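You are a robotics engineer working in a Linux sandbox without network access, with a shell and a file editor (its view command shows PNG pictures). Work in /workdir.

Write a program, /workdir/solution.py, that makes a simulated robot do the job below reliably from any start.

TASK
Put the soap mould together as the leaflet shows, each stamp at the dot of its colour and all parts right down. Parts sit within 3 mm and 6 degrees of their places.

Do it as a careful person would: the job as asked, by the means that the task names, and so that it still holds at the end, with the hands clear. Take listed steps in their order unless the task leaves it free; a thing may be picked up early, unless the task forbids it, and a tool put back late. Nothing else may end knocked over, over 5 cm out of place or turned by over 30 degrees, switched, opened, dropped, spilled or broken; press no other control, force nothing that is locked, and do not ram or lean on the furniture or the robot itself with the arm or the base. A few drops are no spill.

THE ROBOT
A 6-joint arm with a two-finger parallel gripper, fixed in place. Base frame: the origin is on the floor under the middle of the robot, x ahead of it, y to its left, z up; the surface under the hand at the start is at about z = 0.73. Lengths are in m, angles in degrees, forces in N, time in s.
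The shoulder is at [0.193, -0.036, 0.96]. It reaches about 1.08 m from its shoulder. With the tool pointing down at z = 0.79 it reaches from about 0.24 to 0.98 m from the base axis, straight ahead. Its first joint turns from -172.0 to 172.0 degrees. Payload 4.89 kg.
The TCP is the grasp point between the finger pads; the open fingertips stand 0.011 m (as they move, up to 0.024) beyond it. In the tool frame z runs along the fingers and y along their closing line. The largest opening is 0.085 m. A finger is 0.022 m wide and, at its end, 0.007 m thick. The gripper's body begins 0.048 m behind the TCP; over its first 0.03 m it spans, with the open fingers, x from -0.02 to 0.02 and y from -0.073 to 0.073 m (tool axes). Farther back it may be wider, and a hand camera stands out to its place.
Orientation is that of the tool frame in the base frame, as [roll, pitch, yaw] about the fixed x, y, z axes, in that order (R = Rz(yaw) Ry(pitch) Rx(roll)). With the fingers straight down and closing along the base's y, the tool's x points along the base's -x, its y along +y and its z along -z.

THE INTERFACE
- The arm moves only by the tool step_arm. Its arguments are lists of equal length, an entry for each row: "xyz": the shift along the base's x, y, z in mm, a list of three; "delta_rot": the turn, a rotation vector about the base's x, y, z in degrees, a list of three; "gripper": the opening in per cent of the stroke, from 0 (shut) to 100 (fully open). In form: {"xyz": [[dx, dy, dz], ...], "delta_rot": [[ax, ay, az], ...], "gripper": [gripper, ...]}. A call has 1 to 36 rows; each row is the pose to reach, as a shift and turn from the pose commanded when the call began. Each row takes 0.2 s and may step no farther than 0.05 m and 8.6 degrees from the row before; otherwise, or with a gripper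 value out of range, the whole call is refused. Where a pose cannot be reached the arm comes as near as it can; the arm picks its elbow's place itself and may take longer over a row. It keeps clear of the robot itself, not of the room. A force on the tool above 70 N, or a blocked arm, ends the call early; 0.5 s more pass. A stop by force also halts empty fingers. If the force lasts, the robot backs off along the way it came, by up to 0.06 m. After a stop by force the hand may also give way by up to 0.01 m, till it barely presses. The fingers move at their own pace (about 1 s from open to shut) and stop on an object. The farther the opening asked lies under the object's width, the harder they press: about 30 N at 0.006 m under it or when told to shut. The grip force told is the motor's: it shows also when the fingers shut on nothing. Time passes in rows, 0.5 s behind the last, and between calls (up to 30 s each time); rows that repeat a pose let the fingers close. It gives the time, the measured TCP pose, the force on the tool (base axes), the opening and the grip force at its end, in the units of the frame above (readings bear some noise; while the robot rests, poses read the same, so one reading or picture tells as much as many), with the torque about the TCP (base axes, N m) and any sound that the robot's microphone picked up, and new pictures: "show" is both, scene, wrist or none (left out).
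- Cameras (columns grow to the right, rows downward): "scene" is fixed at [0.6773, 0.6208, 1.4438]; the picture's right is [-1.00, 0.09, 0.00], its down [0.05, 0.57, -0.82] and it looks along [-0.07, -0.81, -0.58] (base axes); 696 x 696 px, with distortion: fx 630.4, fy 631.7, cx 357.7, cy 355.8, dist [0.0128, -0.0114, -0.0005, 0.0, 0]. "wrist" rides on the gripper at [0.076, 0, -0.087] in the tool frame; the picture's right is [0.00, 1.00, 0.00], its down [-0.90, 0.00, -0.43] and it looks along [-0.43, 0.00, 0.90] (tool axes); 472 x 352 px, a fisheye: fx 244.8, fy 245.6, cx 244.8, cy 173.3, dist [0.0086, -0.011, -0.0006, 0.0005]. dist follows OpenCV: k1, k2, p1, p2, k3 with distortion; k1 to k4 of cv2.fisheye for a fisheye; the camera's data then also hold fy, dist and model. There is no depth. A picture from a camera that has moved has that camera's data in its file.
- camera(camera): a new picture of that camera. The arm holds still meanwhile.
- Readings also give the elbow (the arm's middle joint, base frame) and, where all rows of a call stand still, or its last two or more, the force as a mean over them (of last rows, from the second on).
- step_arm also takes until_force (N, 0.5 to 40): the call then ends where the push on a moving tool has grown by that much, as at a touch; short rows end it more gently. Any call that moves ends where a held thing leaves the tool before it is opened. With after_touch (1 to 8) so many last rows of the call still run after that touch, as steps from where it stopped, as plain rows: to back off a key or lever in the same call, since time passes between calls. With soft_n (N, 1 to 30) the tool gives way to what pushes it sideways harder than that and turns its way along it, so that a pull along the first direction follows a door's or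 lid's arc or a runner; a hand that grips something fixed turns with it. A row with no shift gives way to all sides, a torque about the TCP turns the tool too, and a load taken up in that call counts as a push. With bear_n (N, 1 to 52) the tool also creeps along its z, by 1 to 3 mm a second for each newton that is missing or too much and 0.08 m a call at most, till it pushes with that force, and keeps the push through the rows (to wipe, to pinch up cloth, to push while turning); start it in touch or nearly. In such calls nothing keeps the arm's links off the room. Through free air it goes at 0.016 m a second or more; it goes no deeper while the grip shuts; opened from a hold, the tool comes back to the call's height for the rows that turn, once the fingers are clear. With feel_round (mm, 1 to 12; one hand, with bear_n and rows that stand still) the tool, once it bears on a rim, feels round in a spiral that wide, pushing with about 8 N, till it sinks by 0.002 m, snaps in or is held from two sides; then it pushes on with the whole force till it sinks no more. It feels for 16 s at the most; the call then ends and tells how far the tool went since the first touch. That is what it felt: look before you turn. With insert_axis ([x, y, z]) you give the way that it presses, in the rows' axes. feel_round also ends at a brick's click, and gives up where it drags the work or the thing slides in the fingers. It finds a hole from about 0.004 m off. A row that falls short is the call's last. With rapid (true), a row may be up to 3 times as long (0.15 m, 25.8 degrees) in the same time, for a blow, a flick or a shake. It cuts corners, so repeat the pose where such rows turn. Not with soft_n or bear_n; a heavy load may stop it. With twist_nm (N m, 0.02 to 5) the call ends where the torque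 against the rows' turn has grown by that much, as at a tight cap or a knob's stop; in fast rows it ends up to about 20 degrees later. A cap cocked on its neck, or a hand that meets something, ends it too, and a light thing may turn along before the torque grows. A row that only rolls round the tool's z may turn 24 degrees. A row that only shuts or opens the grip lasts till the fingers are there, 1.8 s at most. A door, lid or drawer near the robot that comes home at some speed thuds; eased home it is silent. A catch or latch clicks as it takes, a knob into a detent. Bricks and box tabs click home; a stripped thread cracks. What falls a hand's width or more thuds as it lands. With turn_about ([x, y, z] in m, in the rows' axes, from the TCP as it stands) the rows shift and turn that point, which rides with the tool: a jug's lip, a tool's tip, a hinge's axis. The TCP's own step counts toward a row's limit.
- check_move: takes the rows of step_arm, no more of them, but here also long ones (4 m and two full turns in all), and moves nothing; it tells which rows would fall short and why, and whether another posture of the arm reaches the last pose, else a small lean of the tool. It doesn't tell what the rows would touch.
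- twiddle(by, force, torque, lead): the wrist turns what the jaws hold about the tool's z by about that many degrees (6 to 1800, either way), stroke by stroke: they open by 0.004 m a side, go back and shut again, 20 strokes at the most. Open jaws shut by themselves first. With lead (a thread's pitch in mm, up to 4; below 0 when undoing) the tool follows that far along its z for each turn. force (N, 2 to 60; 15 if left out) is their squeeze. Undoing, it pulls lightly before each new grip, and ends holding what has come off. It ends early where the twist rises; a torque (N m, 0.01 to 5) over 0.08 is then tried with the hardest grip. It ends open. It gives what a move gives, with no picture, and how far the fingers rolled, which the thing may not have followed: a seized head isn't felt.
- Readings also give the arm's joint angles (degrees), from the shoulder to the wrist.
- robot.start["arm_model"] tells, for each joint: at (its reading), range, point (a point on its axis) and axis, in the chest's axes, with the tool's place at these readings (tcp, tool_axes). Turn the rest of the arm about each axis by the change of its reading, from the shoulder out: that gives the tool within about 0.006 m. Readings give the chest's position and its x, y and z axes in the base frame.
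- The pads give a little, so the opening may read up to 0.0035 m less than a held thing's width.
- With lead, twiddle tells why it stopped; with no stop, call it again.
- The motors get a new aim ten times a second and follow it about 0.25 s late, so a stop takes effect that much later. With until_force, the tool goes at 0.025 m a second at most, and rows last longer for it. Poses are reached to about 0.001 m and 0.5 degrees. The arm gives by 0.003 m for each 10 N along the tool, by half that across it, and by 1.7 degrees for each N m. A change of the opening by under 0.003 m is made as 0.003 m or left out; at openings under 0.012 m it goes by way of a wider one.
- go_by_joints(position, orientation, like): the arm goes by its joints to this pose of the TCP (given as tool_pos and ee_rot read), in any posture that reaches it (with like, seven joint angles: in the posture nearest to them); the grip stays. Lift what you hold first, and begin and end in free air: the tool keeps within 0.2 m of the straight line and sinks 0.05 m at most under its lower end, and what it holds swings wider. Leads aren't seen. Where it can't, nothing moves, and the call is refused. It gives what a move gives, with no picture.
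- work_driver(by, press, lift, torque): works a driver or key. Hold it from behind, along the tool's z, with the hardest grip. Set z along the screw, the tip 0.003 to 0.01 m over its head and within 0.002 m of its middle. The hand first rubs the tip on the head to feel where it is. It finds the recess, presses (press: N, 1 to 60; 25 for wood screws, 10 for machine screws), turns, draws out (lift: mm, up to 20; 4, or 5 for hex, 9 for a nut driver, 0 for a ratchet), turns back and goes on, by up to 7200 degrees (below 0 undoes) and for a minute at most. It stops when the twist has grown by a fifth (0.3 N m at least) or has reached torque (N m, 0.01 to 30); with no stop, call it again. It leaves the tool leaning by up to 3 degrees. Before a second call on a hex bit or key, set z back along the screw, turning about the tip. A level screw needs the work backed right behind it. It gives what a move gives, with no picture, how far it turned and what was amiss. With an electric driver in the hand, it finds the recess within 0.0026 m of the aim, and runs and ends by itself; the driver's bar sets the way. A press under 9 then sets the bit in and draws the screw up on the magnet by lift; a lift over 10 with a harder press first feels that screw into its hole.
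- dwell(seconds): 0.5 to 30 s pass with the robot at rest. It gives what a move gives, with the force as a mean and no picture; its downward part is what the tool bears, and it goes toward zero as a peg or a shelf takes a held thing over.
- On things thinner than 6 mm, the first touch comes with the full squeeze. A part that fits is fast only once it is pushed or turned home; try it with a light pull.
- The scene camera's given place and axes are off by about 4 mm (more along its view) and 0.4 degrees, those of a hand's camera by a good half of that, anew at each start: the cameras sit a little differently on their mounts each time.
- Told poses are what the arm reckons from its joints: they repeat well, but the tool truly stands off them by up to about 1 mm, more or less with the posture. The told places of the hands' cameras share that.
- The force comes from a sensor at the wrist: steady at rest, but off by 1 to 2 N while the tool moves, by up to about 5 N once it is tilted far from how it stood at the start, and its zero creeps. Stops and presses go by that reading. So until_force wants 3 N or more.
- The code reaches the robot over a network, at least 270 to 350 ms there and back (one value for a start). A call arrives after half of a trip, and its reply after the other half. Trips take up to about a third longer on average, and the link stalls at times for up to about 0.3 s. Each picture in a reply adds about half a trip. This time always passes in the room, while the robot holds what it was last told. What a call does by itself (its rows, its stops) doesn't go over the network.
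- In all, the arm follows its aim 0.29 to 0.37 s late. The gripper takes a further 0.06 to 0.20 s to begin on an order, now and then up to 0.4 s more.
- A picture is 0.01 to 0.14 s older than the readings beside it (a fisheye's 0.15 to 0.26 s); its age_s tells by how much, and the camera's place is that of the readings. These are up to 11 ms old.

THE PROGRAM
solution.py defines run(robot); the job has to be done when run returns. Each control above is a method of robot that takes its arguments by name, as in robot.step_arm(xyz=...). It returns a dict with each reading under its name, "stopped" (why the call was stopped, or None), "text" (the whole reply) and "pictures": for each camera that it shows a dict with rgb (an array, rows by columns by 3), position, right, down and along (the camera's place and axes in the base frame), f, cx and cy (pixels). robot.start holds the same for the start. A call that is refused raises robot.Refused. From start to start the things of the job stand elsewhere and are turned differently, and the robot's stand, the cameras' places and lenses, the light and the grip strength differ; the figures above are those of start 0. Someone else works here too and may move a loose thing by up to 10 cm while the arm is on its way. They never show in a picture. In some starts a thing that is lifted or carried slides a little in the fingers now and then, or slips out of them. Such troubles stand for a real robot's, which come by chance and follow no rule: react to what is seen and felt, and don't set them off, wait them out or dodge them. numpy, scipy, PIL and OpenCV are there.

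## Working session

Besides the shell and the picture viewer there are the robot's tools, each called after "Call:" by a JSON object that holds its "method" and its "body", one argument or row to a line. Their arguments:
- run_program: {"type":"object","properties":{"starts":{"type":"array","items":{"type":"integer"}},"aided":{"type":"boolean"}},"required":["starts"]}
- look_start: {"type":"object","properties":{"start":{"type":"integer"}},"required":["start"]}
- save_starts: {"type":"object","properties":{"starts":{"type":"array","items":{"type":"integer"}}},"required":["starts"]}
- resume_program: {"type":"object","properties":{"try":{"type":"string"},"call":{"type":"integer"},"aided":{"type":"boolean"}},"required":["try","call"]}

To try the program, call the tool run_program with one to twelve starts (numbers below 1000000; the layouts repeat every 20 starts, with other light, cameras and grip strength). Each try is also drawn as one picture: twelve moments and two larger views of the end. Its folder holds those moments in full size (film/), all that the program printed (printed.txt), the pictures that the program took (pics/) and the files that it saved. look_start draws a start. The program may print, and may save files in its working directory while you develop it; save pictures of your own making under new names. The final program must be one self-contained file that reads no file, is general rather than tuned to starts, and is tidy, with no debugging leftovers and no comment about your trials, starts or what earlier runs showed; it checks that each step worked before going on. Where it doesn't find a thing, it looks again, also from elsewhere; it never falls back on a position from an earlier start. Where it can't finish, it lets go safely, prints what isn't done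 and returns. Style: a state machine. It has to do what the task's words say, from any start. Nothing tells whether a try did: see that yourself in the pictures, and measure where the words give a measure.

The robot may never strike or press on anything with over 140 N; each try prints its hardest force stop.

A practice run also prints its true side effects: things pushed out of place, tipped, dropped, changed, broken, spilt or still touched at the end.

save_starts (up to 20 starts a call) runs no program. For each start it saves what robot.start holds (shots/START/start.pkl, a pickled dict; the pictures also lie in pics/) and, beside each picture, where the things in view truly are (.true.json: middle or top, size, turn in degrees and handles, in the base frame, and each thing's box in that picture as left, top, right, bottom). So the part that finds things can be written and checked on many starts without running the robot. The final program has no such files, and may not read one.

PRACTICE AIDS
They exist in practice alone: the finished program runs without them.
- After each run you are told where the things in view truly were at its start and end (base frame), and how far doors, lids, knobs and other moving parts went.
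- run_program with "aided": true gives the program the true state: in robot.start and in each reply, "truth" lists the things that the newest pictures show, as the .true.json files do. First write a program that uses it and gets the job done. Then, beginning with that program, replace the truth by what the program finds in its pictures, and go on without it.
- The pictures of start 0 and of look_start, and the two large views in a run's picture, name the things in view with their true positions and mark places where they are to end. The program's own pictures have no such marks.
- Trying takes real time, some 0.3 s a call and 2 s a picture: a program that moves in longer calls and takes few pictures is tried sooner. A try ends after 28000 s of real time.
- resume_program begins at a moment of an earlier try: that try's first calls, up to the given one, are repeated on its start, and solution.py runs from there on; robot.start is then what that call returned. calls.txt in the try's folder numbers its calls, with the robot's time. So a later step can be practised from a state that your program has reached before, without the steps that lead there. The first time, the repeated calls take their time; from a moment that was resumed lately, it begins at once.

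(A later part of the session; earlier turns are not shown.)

View /workdir/dev/a.png

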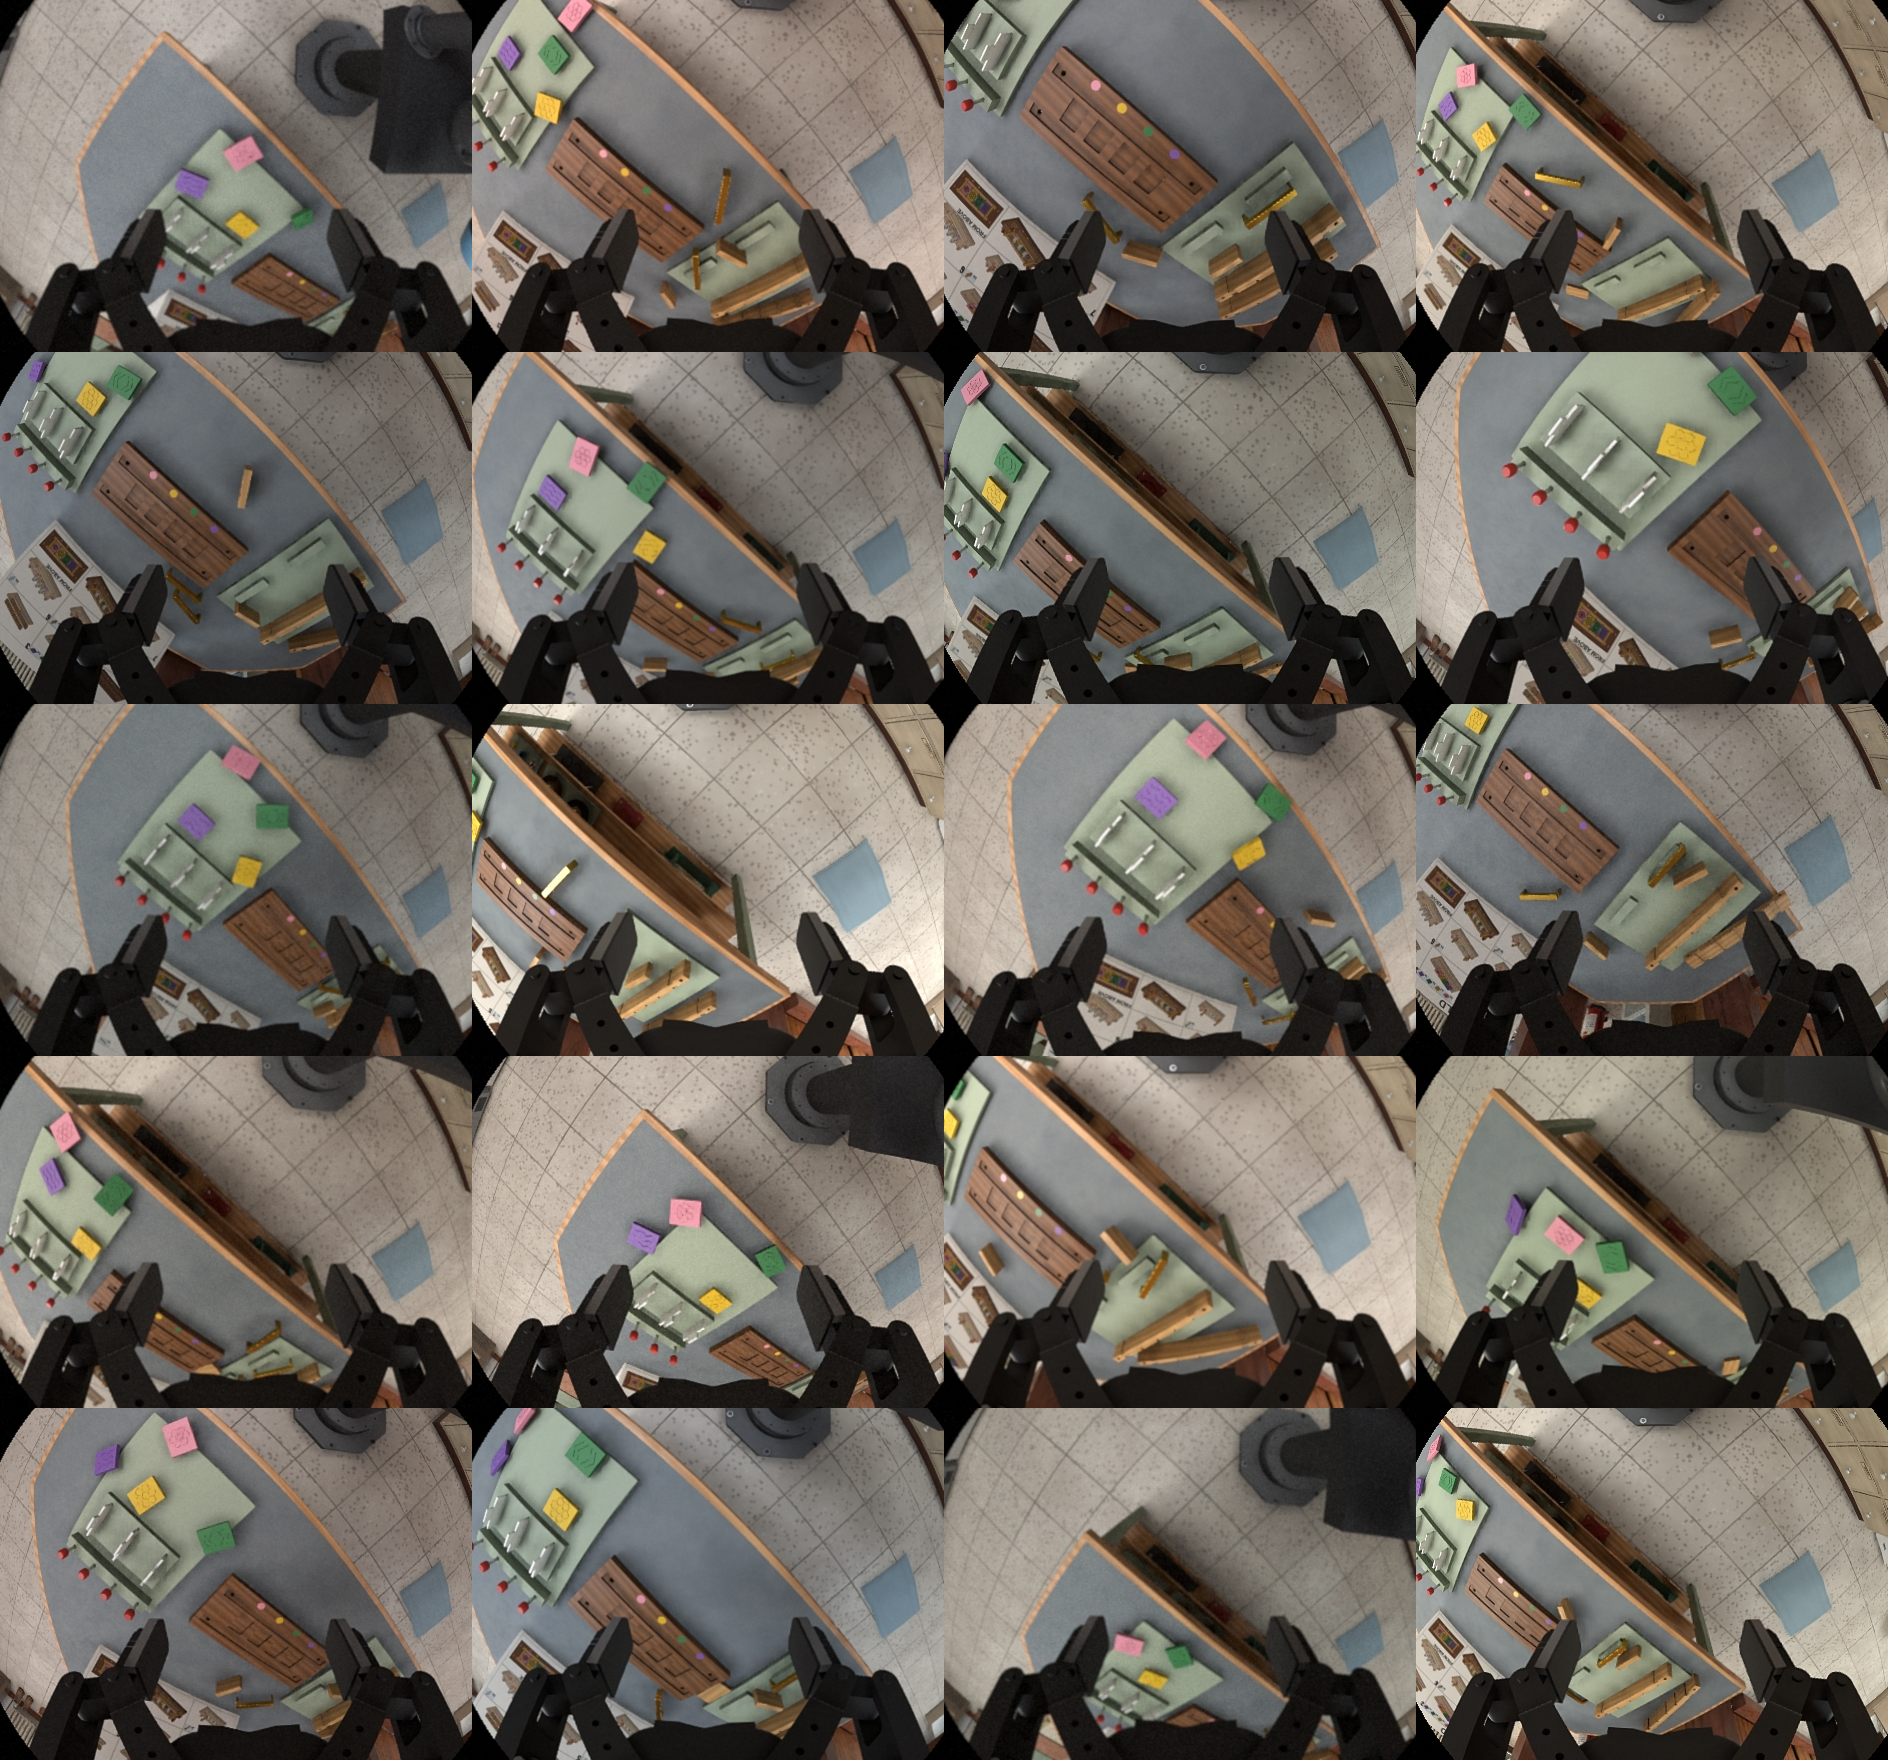

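```bash
mkdir -p /workdir/dev && cd /workdir && cat > dev/base.py <<'EOF'
import numpy as np, cv2, pickle
from scipy.spatial.transform import Rotation as Rot
def rotv(v): return Rot.from_rotvec(np.asarray(v,float)).as_matrix()
def rz(a): return rotv([0,0,np.radians(a)])
def ry(a): return rotv([0,np.radians(a),0])
def rx(a): return rotv([np.radians(a),0,0])
DOWN=np.diag([-1.,1,-1])
class Arm:
    def __init__(s,robot):
        s.r=robot; s.read(robot.start); s.p=s.mp.copy(); s.R=s.mR.copy(); s.g=100; s.log=[]
    def read(s,o):
        s.o=o; s.mp=np.array(o['tool_pos']); s.mR=Rot.from_euler('xyz',o['ee_rot'],degrees=True).as_matrix()
    def move(s,p,R=None,g=None,step=0.04,astep=7,hold=1,**k):
        p=np.array(p,float); R=s.R if R is None else R
        if g is not None: s.g=g
        while True:
            d=p-s.p; w=Rot.from_matrix(R@s.R.T).as_rotvec()
            n=int(max(1,np.ceil(np.linalg.norm(d)/step),np.ceil(np.degrees(np.linalg.norm(w))/astep)))
            m=min(n,34)
            f=[(i+1)/n for i in range(m)]
            kk=dict(k)
            if m==n: f+=[1]*hold
            else: kk.pop('show',None)
            o=s.r.step_arm(xyz=[(d*1000*t).tolist() for t in f],delta_rot=[(np.degrees(w)*t).tolist() for t in f],gripper=[s.g]*len(f),**kk)
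            s.read(o)
            if o['stopped']:
                print('stopped',o['stopped']); s.p=s.mp.copy(); s.R=s.mR.copy(); return o
            s.p=s.p+d*f[-1]; s.R=rotv(w*f[-1])@s.R
            if m==n: return o
    def shot(s,tag,cam='wrist'):
        o=s.r.camera(camera=cam)
        s.log.append((tag,o)); return o
    def save(s): pickle.dump(s.log,open('log.pkl','wb'))
EOF
cat dev/base.py > solution.py; cat >> solution.py <<'EOF'
def run(robot):
    a=Arm(robot)
    T=robot.start['truth']
    T=T['things'] if isinstance(T,dict) else T
    print(T[0])
    def get(n,i=0): return [t for t in T if n in t['name']][i]
    def view(tag,c,yaw,h,tilt=0,off=0.045):
        R=rz(yaw)@ry(-tilt)@DOWN
        p=np.array(c)-R@np.array([off,0,h])
        o=a.move(p,R,hold=2)
        print(tag,np.round((a.mp-p)*1000,1),o['joint angles'],o['clock'])
        a.shot(tag)
    b=get('bed'); bc=np.array(b['centre'])+[0,0,.011]; u=rz(b['yaw'])[:,0]
    print(a.move(a.p+[0,0,.001])['text'])
    for yaw in (-45,45,135):
        view('bed',bc,yaw,0.12)
        for k in (-1,0,1):
            view('bed',bc+u*.1*k,yaw,0.05)
    view('bed',bc,45,0.12)
    view('bed',bc,-45,0.12)
    for n in ('green','pink','purple','yellow'):
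        t=get(n); view(n,np.array(t['centre'])+[0,0,.007],-45,0.055)
    a.move(a.p+[0,0,.08])
    t=get('divider',0); c=np.array(t['centre'])
    view('div',c,-45,0.09); view('div',c,-135,0.09); view('div',c,-135,0.1,30)
    a.move(a.p+[0,0,.08])
    t=get('pin',0); c=np.array(t['centre'])
    view('pin',c,-135,0.08); view('pin',c,-135,0.08,35)
    a.move(a.p+[0,0,.1])
    view('mid',bc,-45,0.2)
    t=get('long',1); c=np.array(t['centre']); u=rz(t['yaw'])[:,0]
    view('long',c,45,0.14)
    for k in (-1,0,1): view('long',c+u*.1*k,45,0.07)
    view('long',c,45,0.14,30)
    for k in (-1,1): view('long',c+u*.1*k,45,0.07,30)
    view('long',c,-45,0.14)
    t=get('yoke',1); c=np.array(t['centre'])
    view('yoke',c,-45,0.14)
    view('yoke',c,t['yaw'],0.06); view('yoke',c,t['yaw'],0.06,35)
    a.move(a.p+[0,0,.1])
    view('mid',bc,-45,0.2)
    a.shot('scene','scene')
    a.save()
EOF
```

```text
(no output)
```

Call:
{"method": "run_program", "body": {
  "starts": [2],
  "aided": true
}}

```text
start 2: the program ran to its end; ended at 125 s after 78 calls; force stops 0; side effects: none; picture: runs/003_start2/film.png
truly, at the start (base frame, m): soap mould bed middle [0.639, -0.224, 0.741], turned -134.0 degrees; purple soap stamp middle [0.297, -0.518, 0.74], turned -172.0 degrees; green soap stamp middle [0.324, -0.3, 0.749], turned -156.0 degrees; yellow soap stamp middle [0.366, -0.387, 0.749], turned 161.0 degrees; pink soap stamp middle [0.211, -0.373, 0.744], turned -140.0 degrees; long mould wall middle [0.919, 0.059, 0.764], turned -49.0 degrees; short mould wall middle [0.832, -0.196, 0.756], turned 174.0 degrees; brass yoke middle [0.731, 0.01, 0.758], turned 43.0 degrees; long mould wall middle [0.841, 0.041, 0.764], turned -46.0 degrees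; short mould wall middle [0.846, -0.051, 0.762], turned -136.0 degrees; brass yoke middle [0.765, -0.26, 0.746], turned -64.0 degrees; white divider middle [0.474, -0.396, 0.77], turned -135.0 degrees; white divider middle [0.428, -0.442, 0.77], turned -135.0 degrees; white divider middle [0.382, -0.488, 0.77], turned -135.0 degrees; red locking pin middle [0.542, -0.441, 0.777], turned -135.0 degrees; red locking pin middle [0.504, -0.479, 0.777], turned -135.0 degrees
truly, at the end (base frame, m): soap mould bed middle [0.639, -0.224, 0.741], turned -134.0 degrees; purple soap stamp middle [0.295, -0.518, 0.737], turned -172.0 degrees; green soap stamp middle [0.339, -0.271, 0.749], turned -156.0 degrees; yellow soap stamp middle [0.381, -0.357, 0.749], turned 161.0 degrees; pink soap stamp middle [0.217, -0.348, 0.744], turned -109.0 degrees; long mould wall middle [0.919, 0.059, 0.764], turned -49.0 degrees; short mould wall middle [0.832, -0.196, 0.756], turned 174.0 degrees; brass yoke middle [0.731, 0.01, 0.758], turned 43.0 degrees; long mould wall middle [0.841, 0.041, 0.764], turned -46.0 degrees; short mould wall middle [0.846, -0.051, 0.762], turned -136.0 degrees; brass yoke middle [0.765, -0.26, 0.746], turned -64.0 degrees; white divider middle [0.491, -0.365, 0.77], turned -135.0 degrees; white divider middle [0.445, -0.411, 0.77], turned -135.0 degrees; white divider middle [0.399, -0.457, 0.77], turned -135.0 degrees; red locking pin middle [0.558, -0.41, 0.778], turned -132.0 degrees; red locking pin middle [0.52, -0.449, 0.778], turned -134.0 degrees
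.5 -0.1 -0.3] [-26.0, 41.0, 0.0, 86.1, 127.2, 90.3, 18.8] 6.8
bed [-0.3  0.2  0. ] [-34.3, 36.5, 0.0, 94.6, 131.2, 90.2, 10.5] 9.3
bed [-0.2 -0.  -0.4] [-43.3, 33.5, 0.0, 100.2, 133.8, 90.2, 1.5] 11.8
bed [ 0.3  0.2 -0.2] [-29.5, 28.4, 0.0, 95.7, 124.1, 90.2, -74.6] 16.4
bed [-0.2  0.5  0.1] [-21.1, 39.6, 0.0, 88.8, 128.3, 90.2, -66.2] 19.1
bed [-0.2 -0.   0. ] [-29.5, 34.3, 0.0, 98.6, 132.9, 90.2, -74.6] 21.6
bed [-0.1  0.   0.3] [-38.8, 30.4, 0.0, 105.6, 136.0, 90.2, -83.9] 24.2
bed [-0.3  0.2 -0.1] [-32.7, 21.3, 0.0, 106.8, 128.4, 90.0, -167.6] 28.7
bed [-0.1  0.   0.3] [-23.3, 33.0, 0.0, 101.1, 134.3, 90.1, -158.2] 31.4
bed [-0.2  0.2  0. ] [-32.7, 28.2, 0.0, 109.6, 137.8, 90.0, -167.6] 33.9
bed [14.2 15.4  0.2] [-40.8, 25.4, 0.0, 114.3, 139.5, 90.1, -175.3] 36.1
bed [14.1 15.2  0. ] [-27.8, 29.4, 0.0, 94.1, 123.4, 89.8, -72.2] 40.6
bed [14.1 15.  -0.1] [-32.7, 31.7, 0.0, 90.4, 122.1, 89.8, 12.9] 45.1
green [14.3 15.6  0. ] [-63.4, 13.1, 0.0, 131.8, 144.9, 89.7, -17.8] 48.8
pink [14.  15.3 -0.1] [-81.2, 13.2, 0.0, 132.9, 146.1, 89.7, -35.6] 51.6
purple [14.5 15.2  0.2] [-75.0, 30.7, 0.0, 105.1, 135.7, 89.7, -29.4] 54.5
yellow [14.1 14.7 -0.6] [-63.5, 22.9, 0.0, 116.8, 139.7, 89.7, -17.9] 57.2
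div [14.2 15.2 -0.4] [-54.5, 26.7, 0.0, 100.6, 127.3, 89.7, -8.9] 61.4
div [14.5 15.3 -0.2] [-59.7, 21.6, 0.0, 108.7, 130.5, 89.9, 76.0] 66.0
div [14.5 15.1  0.4] [-41.8, 25.1, 0.0, 105.1, 128.7, 120.0, 94.0] 69.0
pin [14.5 15.3  0.1] [-90.2, 7.5, 0.0, 136.2, 144.2, 89.7, 45.1] 74.5
pin [14.1 15.1 -0.2] [-64.4, 13.5, 0.0, 144.3, 170.9, 122.7, 66.9] 77.4
mid [14.  15.3 -0.5] [-32.7, 26.8, 0.0, 85.1, 112.0, 89.8, 13.1] 84.0
long [14.  15.3  0.3] [-3.2, 52.4, 0.0, 48.3, 100.4, 90.0, -47.5] 88.5
long [13.9 15.   0.1] [2.0, 47.1, 0.0, 69.0, 115.9, 90.0, -42.4] 91.2
long [14.2 15.5 -0.1] [-3.2, 55.5, 0.0, 53.0, 108.3, 90.0, -47.5] 93.9
long [14.1 15.2 -0. ] [-7.5, 69.2, 0.0, 25.8, 94.8, 90.1, -51.8] 96.4
long [14.4 14.8  0.7] [-15.5, 36.2, 0.0, 86.5, 138.3, 64.1, -56.5] 99.3
long [14.4 15.3  0.1] [-8.0, 37.1, 0.0, 97.2, 153.2, 66.4, -48.6] 102.1
long [14.  15.1 -0.5] [-17.0, 52.5, 0.0, 66.2, 133.5, 63.8, -58.1] 105.0
long [14.2 14.7  0.2] [-7.7, 51.2, 0.0, 50.6, 102.1, 89.8, 37.8] 109.7
yoke [13.9 15.5  0.2] [-29.9, 47.6, 0.0, 60.0, 107.8, 89.7, 15.5] 113.4
yoke [13.9 15.7  0. ] [-30.9, 51.1, 0.0, 66.0, 117.3, 89.8, 33.5] 115.9
yoke [14.1 15.1  0.1] [-22.1, 45.1, 0.0, 92.0, 164.7, 112.5, 36.9] 118.8
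mid [13.8 15.7  0.6] [-32.8, 26.7, 0.0, 84.9, 111.6, 89.5, 12.8] 123.8
```

```bash
cd /workdir; ls runs/003_start2 runs/003_start2/pics | head -30; head -c 2500 runs/003_start2/printed.txt; head -30 runs/003_start2/calls.txt | cut -c1-220; find . -name log.pkl
```

```text
runs/003_start2:
calls.txt
film
film.png
log.pkl
pics
printed.txt
solution.py

runs/003_start2/pics:
000_scene.json
000_scene.png
000_wrist.json
000_wrist.png
003_wrist.json
003_wrist.png
006_wrist.json
006_wrist.png
008_wrist.json
008_wrist.png
011_wrist.json
011_wrist.png
013_wrist.json
013_wrist.png
016_wrist.json
016_wrist.png
018_wrist.json
018_wrist.png
021_wrist.json
021_wrist.png
{'name': 'soap mould bed', 'centre': [0.639, -0.224, 0.741], 'size': [0.3, 0.13, 0.022], 'yaw': -134.0, 'tilt': 0, 'foot_top_z': [0.73, 0.752]}
clock: 1.2
tool_pos: [0.6031, -0.1171, 0.9828]
ee_rot: [-180.0, 0.0, 180.0]
ft_force: [0.4, 0.1, 0.5]
moment: [-0.01, 0.05, 0.0]
opening: 0.0853
gripper_force: 0.0
joint angles: [-26.1, 10.6, 0.0, 102.3, 113.0, 90.0, -26.2]
elbow: [0.1332, -0.028, 1.3779]
joints allow a turn about the tool's z of: [200.0, -140.0]
chest position: [0.0001, -0.0, 0.9601]
chest axes: [[1.0, 0.0, 0.0], [0.0, 1.0, 0.0], [0.0, 0.0, 1.0]]
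bed [-0.6 -0.4  0. ] [-34.4, 30.8, 0.0, 91.8, 122.7, 90.3, 10.5] 4.0
bed [-0.5 -0.1 -0.3] [-26.0, 41.0, 0.0, 86.1, 127.2, 90.3, 18.8] 6.8
bed [-0.3  0.2  0. ] [-34.3, 36.5, 0.0, 94.6, 131.2, 90.2, 10.5] 9.3
bed [-0.2 -0.  -0.4] [-43.3, 33.5, 0.0, 100.2, 133.8, 90.2, 1.5] 11.8
bed [ 0.3  0.2 -0.2] [-29.5, 28.4, 0.0, 95.7, 124.1, 90.2, -74.6] 16.4
bed [-0.2  0.5  0.1] [-21.1, 39.6, 0.0, 88.8, 128.3, 90.2, -66.2] 19.1
bed [-0.2 -0.   0. ] [-29.5, 34.3, 0.0, 98.6, 132.9, 90.2, -74.6] 21.6
bed [-0.1  0.   0.3] [-38.8, 30.4, 0.0, 105.6, 136.0, 90.2, -83.9] 24.2
bed [-0.3  0.2 -0.1] [-32.7, 21.3, 0.0, 106.8, 128.4, 90.0, -167.6] 28.7
bed [-0.1  0.   0.3] [-23.3, 33.0, 0.0, 101.1, 134.3, 90.1, -158.2] 31.4
bed [-0.2  0.2  0. ] [-32.7, 28.2, 0.0, 109.6, 137.8, 90.0, -167.6] 33.9
bed [14.2 15.4  0.2] [-40.8, 25.4, 0.0, 114.3, 139.5, 90.1, -175.3] 36.1
bed [14.1 15.2  0. ] [-27.8, 29.4, 0.0, 94.1, 123.4, 89.8, -72.2] 40.6
bed [14.1 15.  -0.1] [-32.7, 31.7, 0.0, 90.4, 122.1, 89.8, 12.9] 45.1
green [14.3 15.6  0. ] [-63.4, 13.1, 0.0, 131.8, 144.9, 89.7, -17.8] 48.8
pink [14.  15.3 -0.1] [-81.2, 13.2, 0.0, 132.9, 146.1, 89.7, -35.6] 51.6
purple [14.5 15.2  0.2] [-75.0, 30.7, 0.0, 105.1, 135.7, 89.7, -29.4] 54.5
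yellow [14.1 14.7 -0.6] [-63.5, 22.9, 0.0, 116.8, 139.7, 89.7, -17.9] 57.2
div [14.2 15.2 -0.4] [-54.5, 26.7, 0.0, 100.6, 127.3, 89.7, -8.9] 61.4
div [14.5 15.3 -0.2] [-59.7, 21.6, 0.0, 108.7, 130.5, 89.9, 76.0] 66.0
div [14.5 15.1  0.4] [-41.8, 25.1, 0.0, 105.1, 128.7, 120.0, 94.0] 69.0
pin [14.5 15.3  0.1] [-90.2, 7.5, 0.0, 136.2, 144.2, 89.7, 45.1] 74.5
pin [14.1 15.1 -0.2] [-64.4, 13.5, 0.0, 144.3, 170.9, 122.7, 66.9] 77.4
mid [14.  15.3 -0.5] [-32.7, 26.8, 0.0, 85.1, 112.0, 89.8, 13.1] 84.0
long [14.  15.3  0.3] [-3.2, 52.4, 0.0, 48.3, 100.4, 90.0, -47.5] 88.5
long [13.9 15.   0.1] [2.0, 47.1, 0.0, 69.0, 115.9, 90.0, -42.4] 91.2
long [14.2 15.5 -0.1] [-3.2, 55.5, 0.0, 53.0, 108.3, 90.0, -47.5] 93.9
long [141 1.2 s step_arm
2 4.0 s step_arm
3 4.4 s camera
4 6.8 s step_arm
5 7.1 s camera
6 9.3 s step_arm
7 9.6 s camera
8 11.8 s step_arm
9 12.2 s camera
10 16.4 s step_arm
11 16.7 s camera
12 19.1 s step_arm
13 19.4 s camera
14 21.6 s step_arm
15 22.0 s camera
16 24.2 s step_arm
17 24.5 s camera
18 28.7 s step_arm
19 29.0 s camera
20 31.4 s step_arm
21 31.8 s camera
22 33.9 s step_arm
23 34.3 s camera
24 36.1 s step_arm
25 36.4 s camera
26 40.6 s step_arm
27 40.9 s camera
28 45.1 s step_arm
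29 45.5 s camera
30 48.8 s step_arm
./runs/003_start2/log.pkl
```

```bash
cd /workdir && cat > dev/mont.py <<'EOF'
import pickle,sys,cv2,numpy as np
def mont(ims,cols,scale=1.0,out='dev/a.png',labels=None):
    ims=[cv2.resize(np.ascontiguousarray(i),None,fx=scale,fy=scale,interpolation=cv2.INTER_CUBIC if scale>1 else cv2.INTER_AREA) for i in ims]
    h=max(i.shape[0] for i in ims); w=max(i.shape[1] for i in ims)
    rows=(len(ims)+cols-1)//cols
    M=np.zeros((rows*h,cols*w,3),np.uint8)
    for k,i in enumerate(ims):
        if labels: cv2.putText(i,str(labels[k]),(4,16),0,.55,(255,255,0),1)
        M[k//cols*h:k//cols*h+i.shape[0],k%cols*w:k%cols*w+i.shape[1]]=i
    cv2.imwrite(out,M[...,::-1])
EOF
python3 -c "
import sys; sys.path.insert(0,'dev')
from mont import *
L=pickle.load(open('runs/003_start2/log.pkl','rb'))
print([(i,t) for i,(t,o) in enumerate(L)]); print(L[0][1].keys()); print(L[0][1]['text'])
im=lambda i:L[i][1]['pictures']['wrist']['rgb']
mont([im(i) for i in (1,2,4,7)],2,1.7)
"
```

```text
[(0, 'bed'), (1, 'bed'), (2, 'bed'), (3, 'bed'), (4, 'bed'), (5, 'bed'), (6, 'bed'), (7, 'bed'), (8, 'bed'), (9, 'bed'), (10, 'bed'), (11, 'bed'), (12, 'bed'), (13, 'bed'), (14, 'green'), (15, 'pink'), (16, 'purple'), (17, 'yellow'), (18, 'div'), (19, 'div'), (20, 'div'), (21, 'pin'), (22, 'pin'), (23, 'mid'), (24, 'long'), (25, 'long'), (26, 'long'), (27, 'long'), (28, 'long'), (29, 'long'), (30, 'long'), (31, 'long'), (32, 'yoke'), (33, 'yoke'), (34, 'yoke'), (35, 'mid'), (36, 'scene')]
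dict_keys(['stopped', 'text', 'taken', 'truth', 'pictures'])
taken
```

View /workdir/dev/a.png

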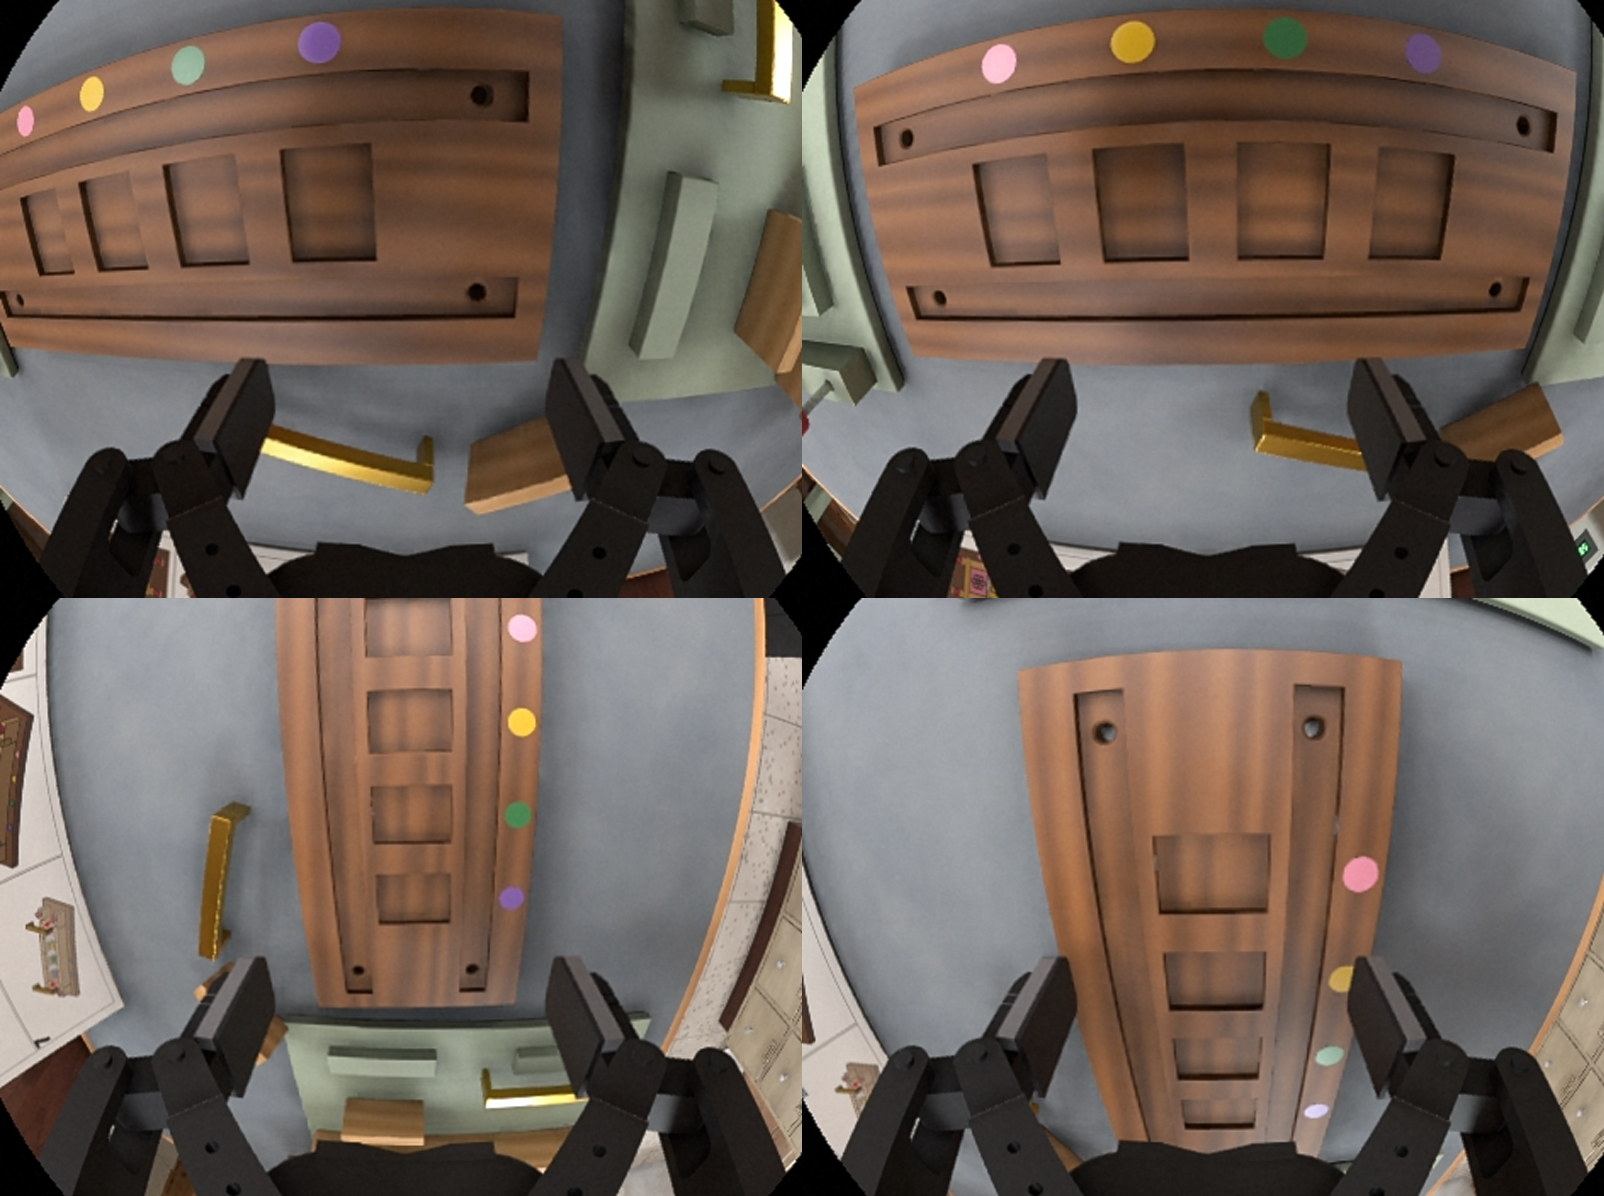

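```bash
cd /workdir && python3 -c "
import sys; sys.path.insert(0,'dev')
from mont import *
L=pickle.load(open('runs/003_start2/log.pkl','rb'))
im=lambda i:L[i][1]['pictures']['wrist']['rgb'][:250]
mont([im(i) for i in (14,15,17,19,20,22)],2,1.7)
mont([im(i) for i in (25,26,28,29,33,34)],2,1.7,out='dev/b.png')
"
```

```text
(no output)
```

View /workdir/dev/a.png

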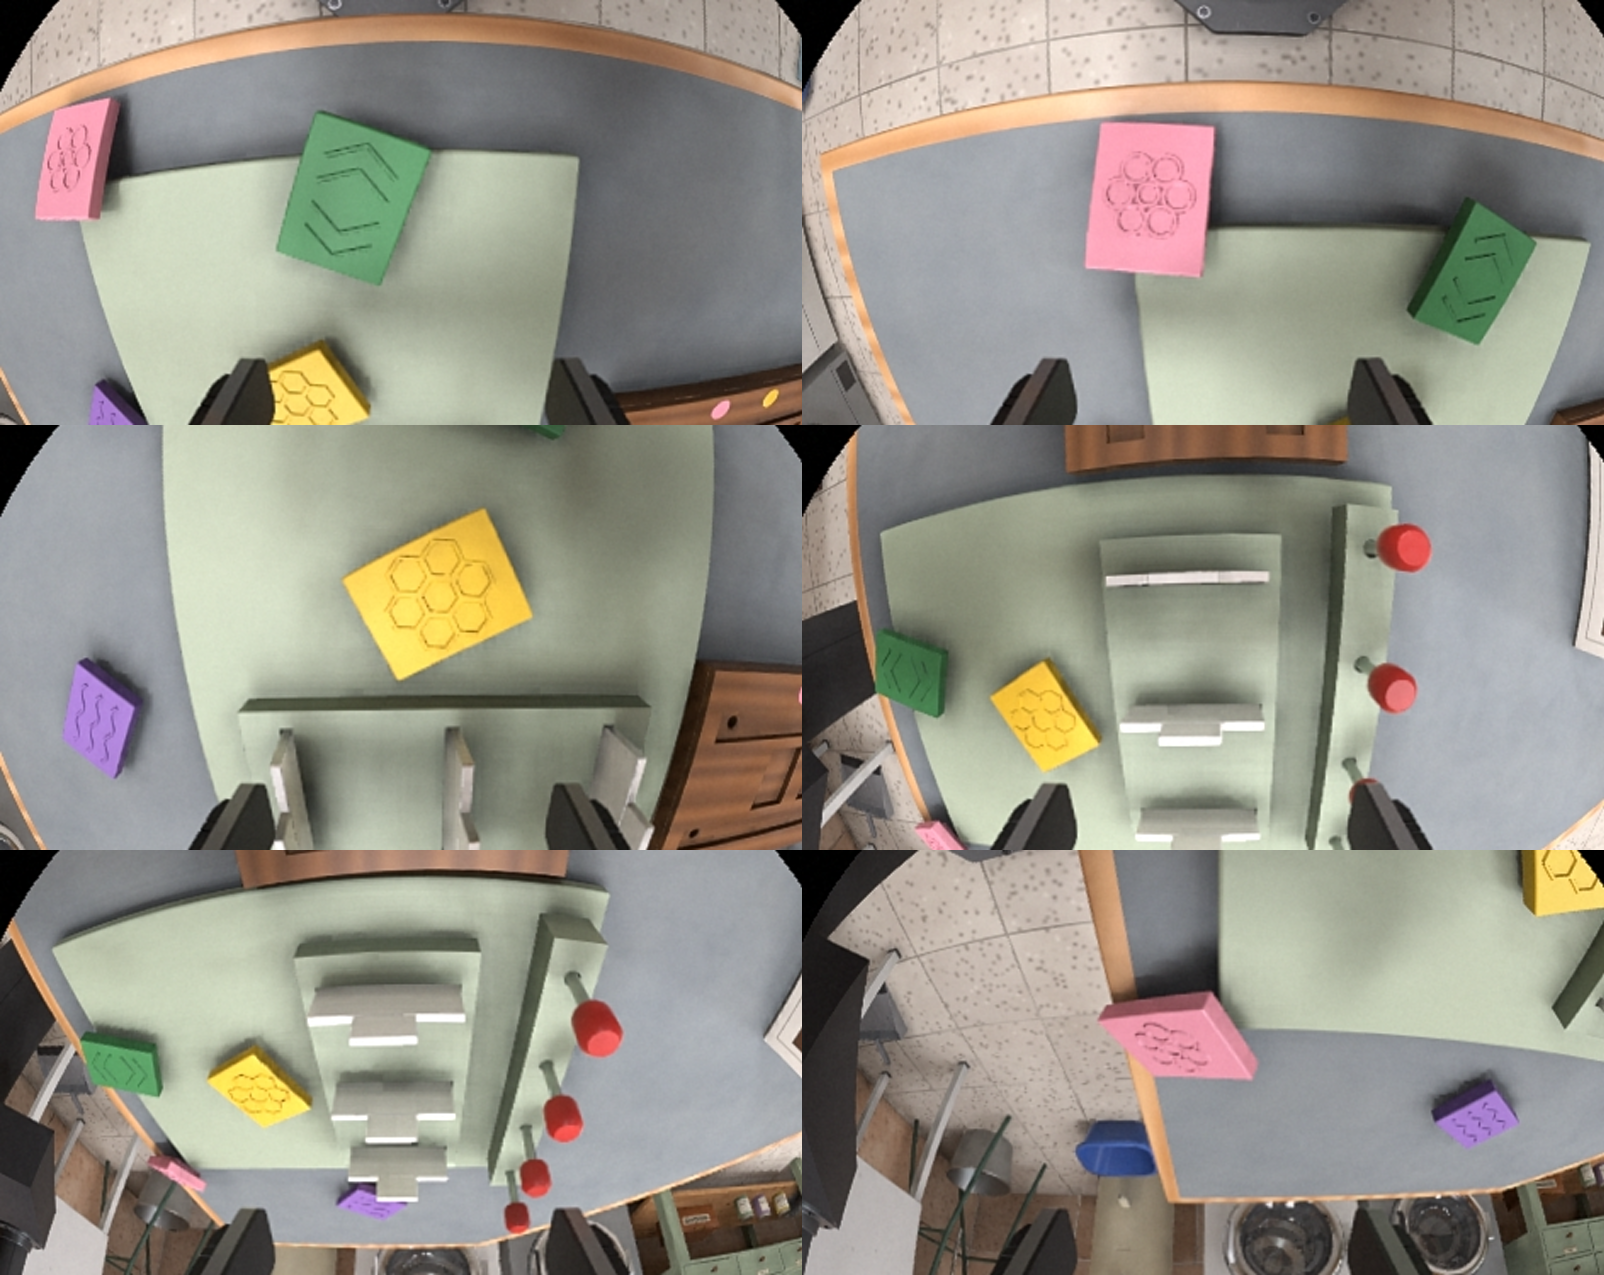

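View /workdir/dev/b.png

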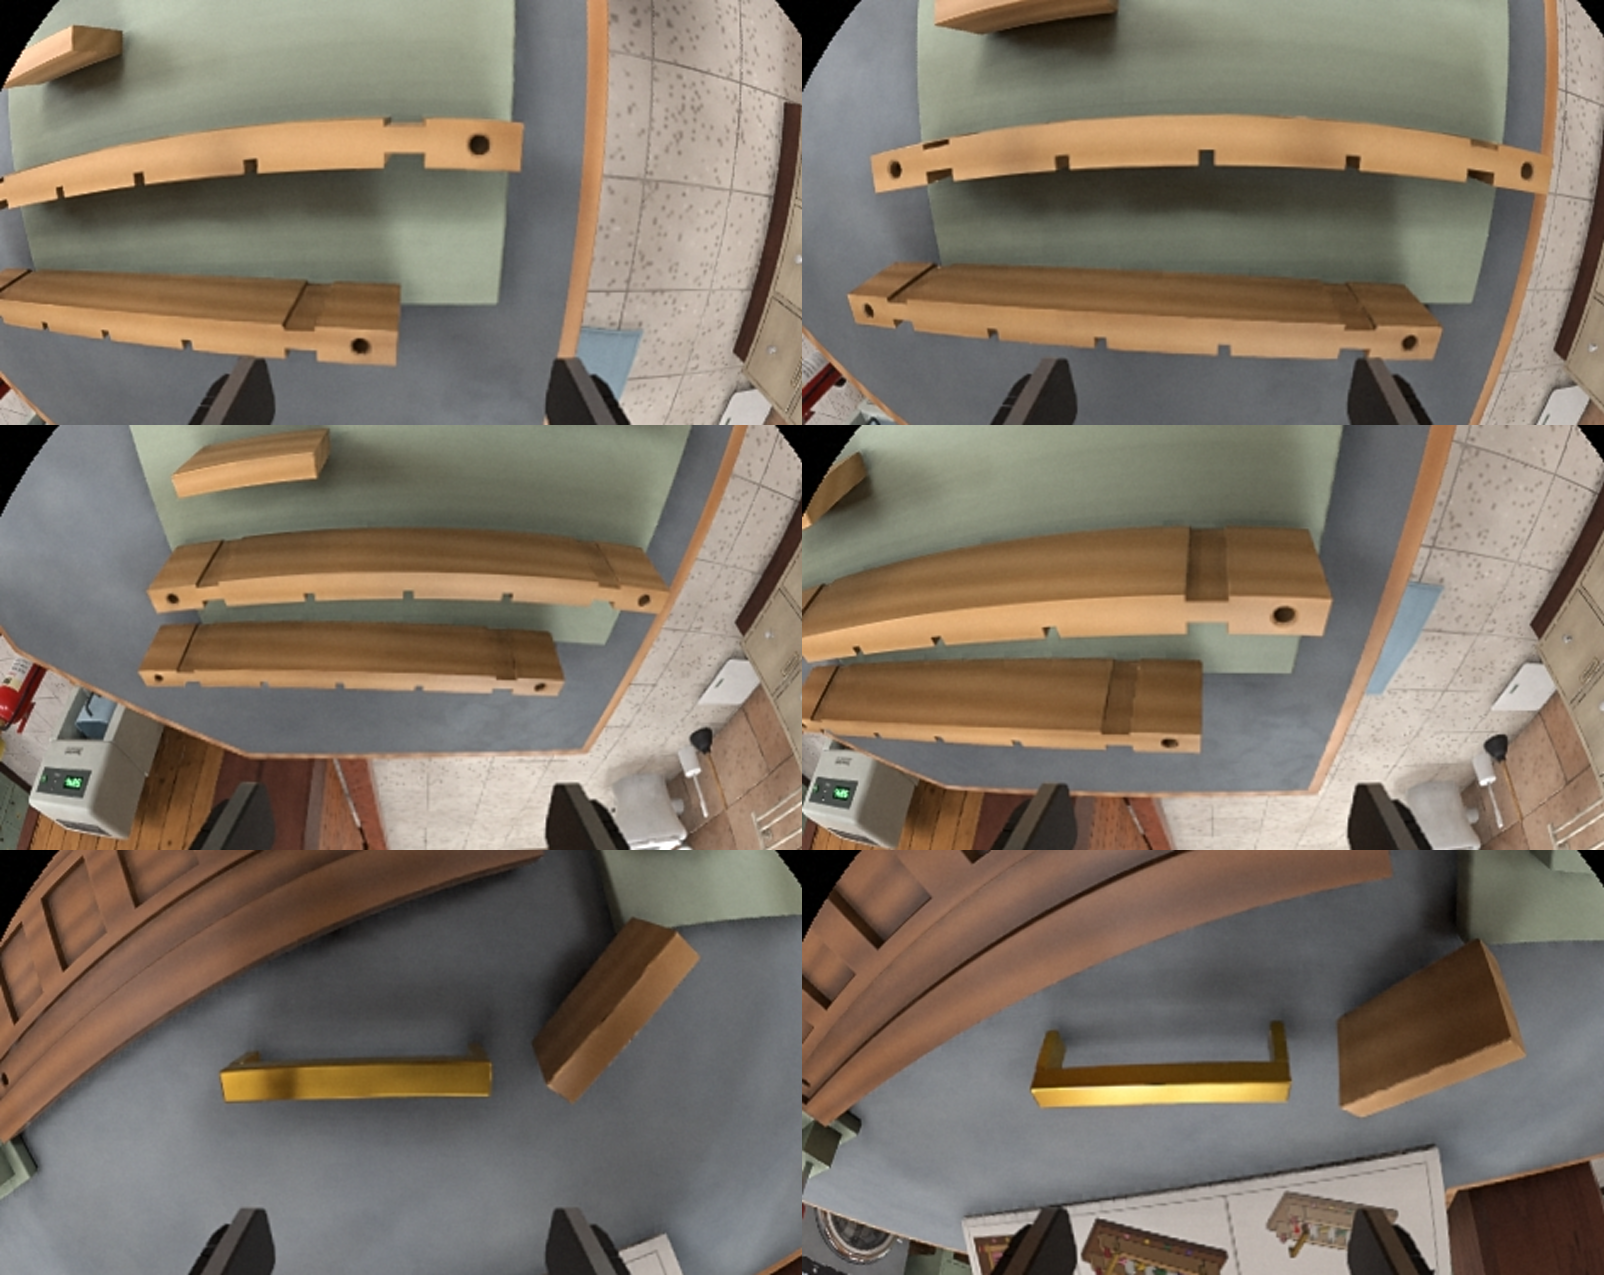

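```bash
cd /workdir && cat > dev/geo.py <<'EOF'
import numpy as np, cv2, pickle
from scipy.spatial.transform import Rotation as Rot
def rotv(v): return Rot.from_rotvec(np.asarray(v,float)).as_matrix()
def rz(a): return rotv([0,0,np.radians(a)])
class V:
    def __init__(s,p,d=np.zeros(6)):
        s.p0=np.array(p['position']); R=np.array([p['right'],p['down'],p['along']]).T
        u,_,vt=np.linalg.svd(R); s.R0=u@vt
        s.q=p; s.im=p['rgb']; s.set(d)
    def set(s,d):
        s.p=s.p0+s.R0@d[:3]; s.R=s.R0@rotv(d[3:])
    def proj(s,P):
        q=s.q; c=(P-s.p)@s.R; r=np.hypot(c[...,0],c[...,1])+1e-12; th=np.arctan2(r,c[...,2]); k=q['dist']; t2=th*th
        d=th*(1+t2*(k[0]+t2*(k[1]+t2*(k[2]+t2*k[3]))))/r
        return np.stack([q['f']*d*c[...,0]+q['cx'],q['fy']*d*c[...,1]+q['cy']],-1)
    def ortho(s,o,ex,ey,xr,yr,res=0.25,grid=10):
        X,Y=np.meshgrid(np.arange(xr[0],xr[1],res),np.arange(yr[0],yr[1],res))
        uv=s.proj(np.array(o)+X[...,None]*ex/1000+Y[...,None]*ey/1000).astype(np.float32)
        im=cv2.remap(s.im,uv[...,0],uv[...,1],cv2.INTER_CUBIC)
        if grid:
            for x in range(int(np.ceil(xr[0]/grid))*grid,xr[1],grid):
                c=int(round((x-xr[0])/res)); im[:8,c]=255; im[::12,c]=255
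                if x%(2*grid)==0: cv2.putText(im,str(x),(c+2,18),0,.35,(0,255,255),1)
            for y in range(int(np.ceil(yr[0]/grid))*grid,yr[1],grid):
                c=int(round((y-yr[0])/res)); im[c,:8]=255; im[c,::12]=255
                cv2.putText(im,str(y),(10,c+4),0,.35,(0,255,255),1)
        return im
EOF
python3 -c "
import sys; sys.path.insert(0,'dev')
from mont import *; from geo import *
L=pickle.load(open('runs/003_start2/log.pkl','rb'))
v=lambda i:V(L[i][1]['pictures']['wrist'])
R=rz(-134)
a=v(2).ortho([.639,-.224,.752],R[:,0],R[:,1],(-160,160),(-72,72),.2)
R=rz(-46)
b=v(26).ortho([.841,.041,.787],R[:,0],R[:,1],(-160,160),(-20,20),.2)
c=v(25).ortho([.841,.041,.787],R[:,0],R[:,1],(-160,160),(-20,20),.2)
cv2.imwrite('dev/a.png',np.vstack([a,b,c])[...,::-1])
"
```

```text
(no output)
```

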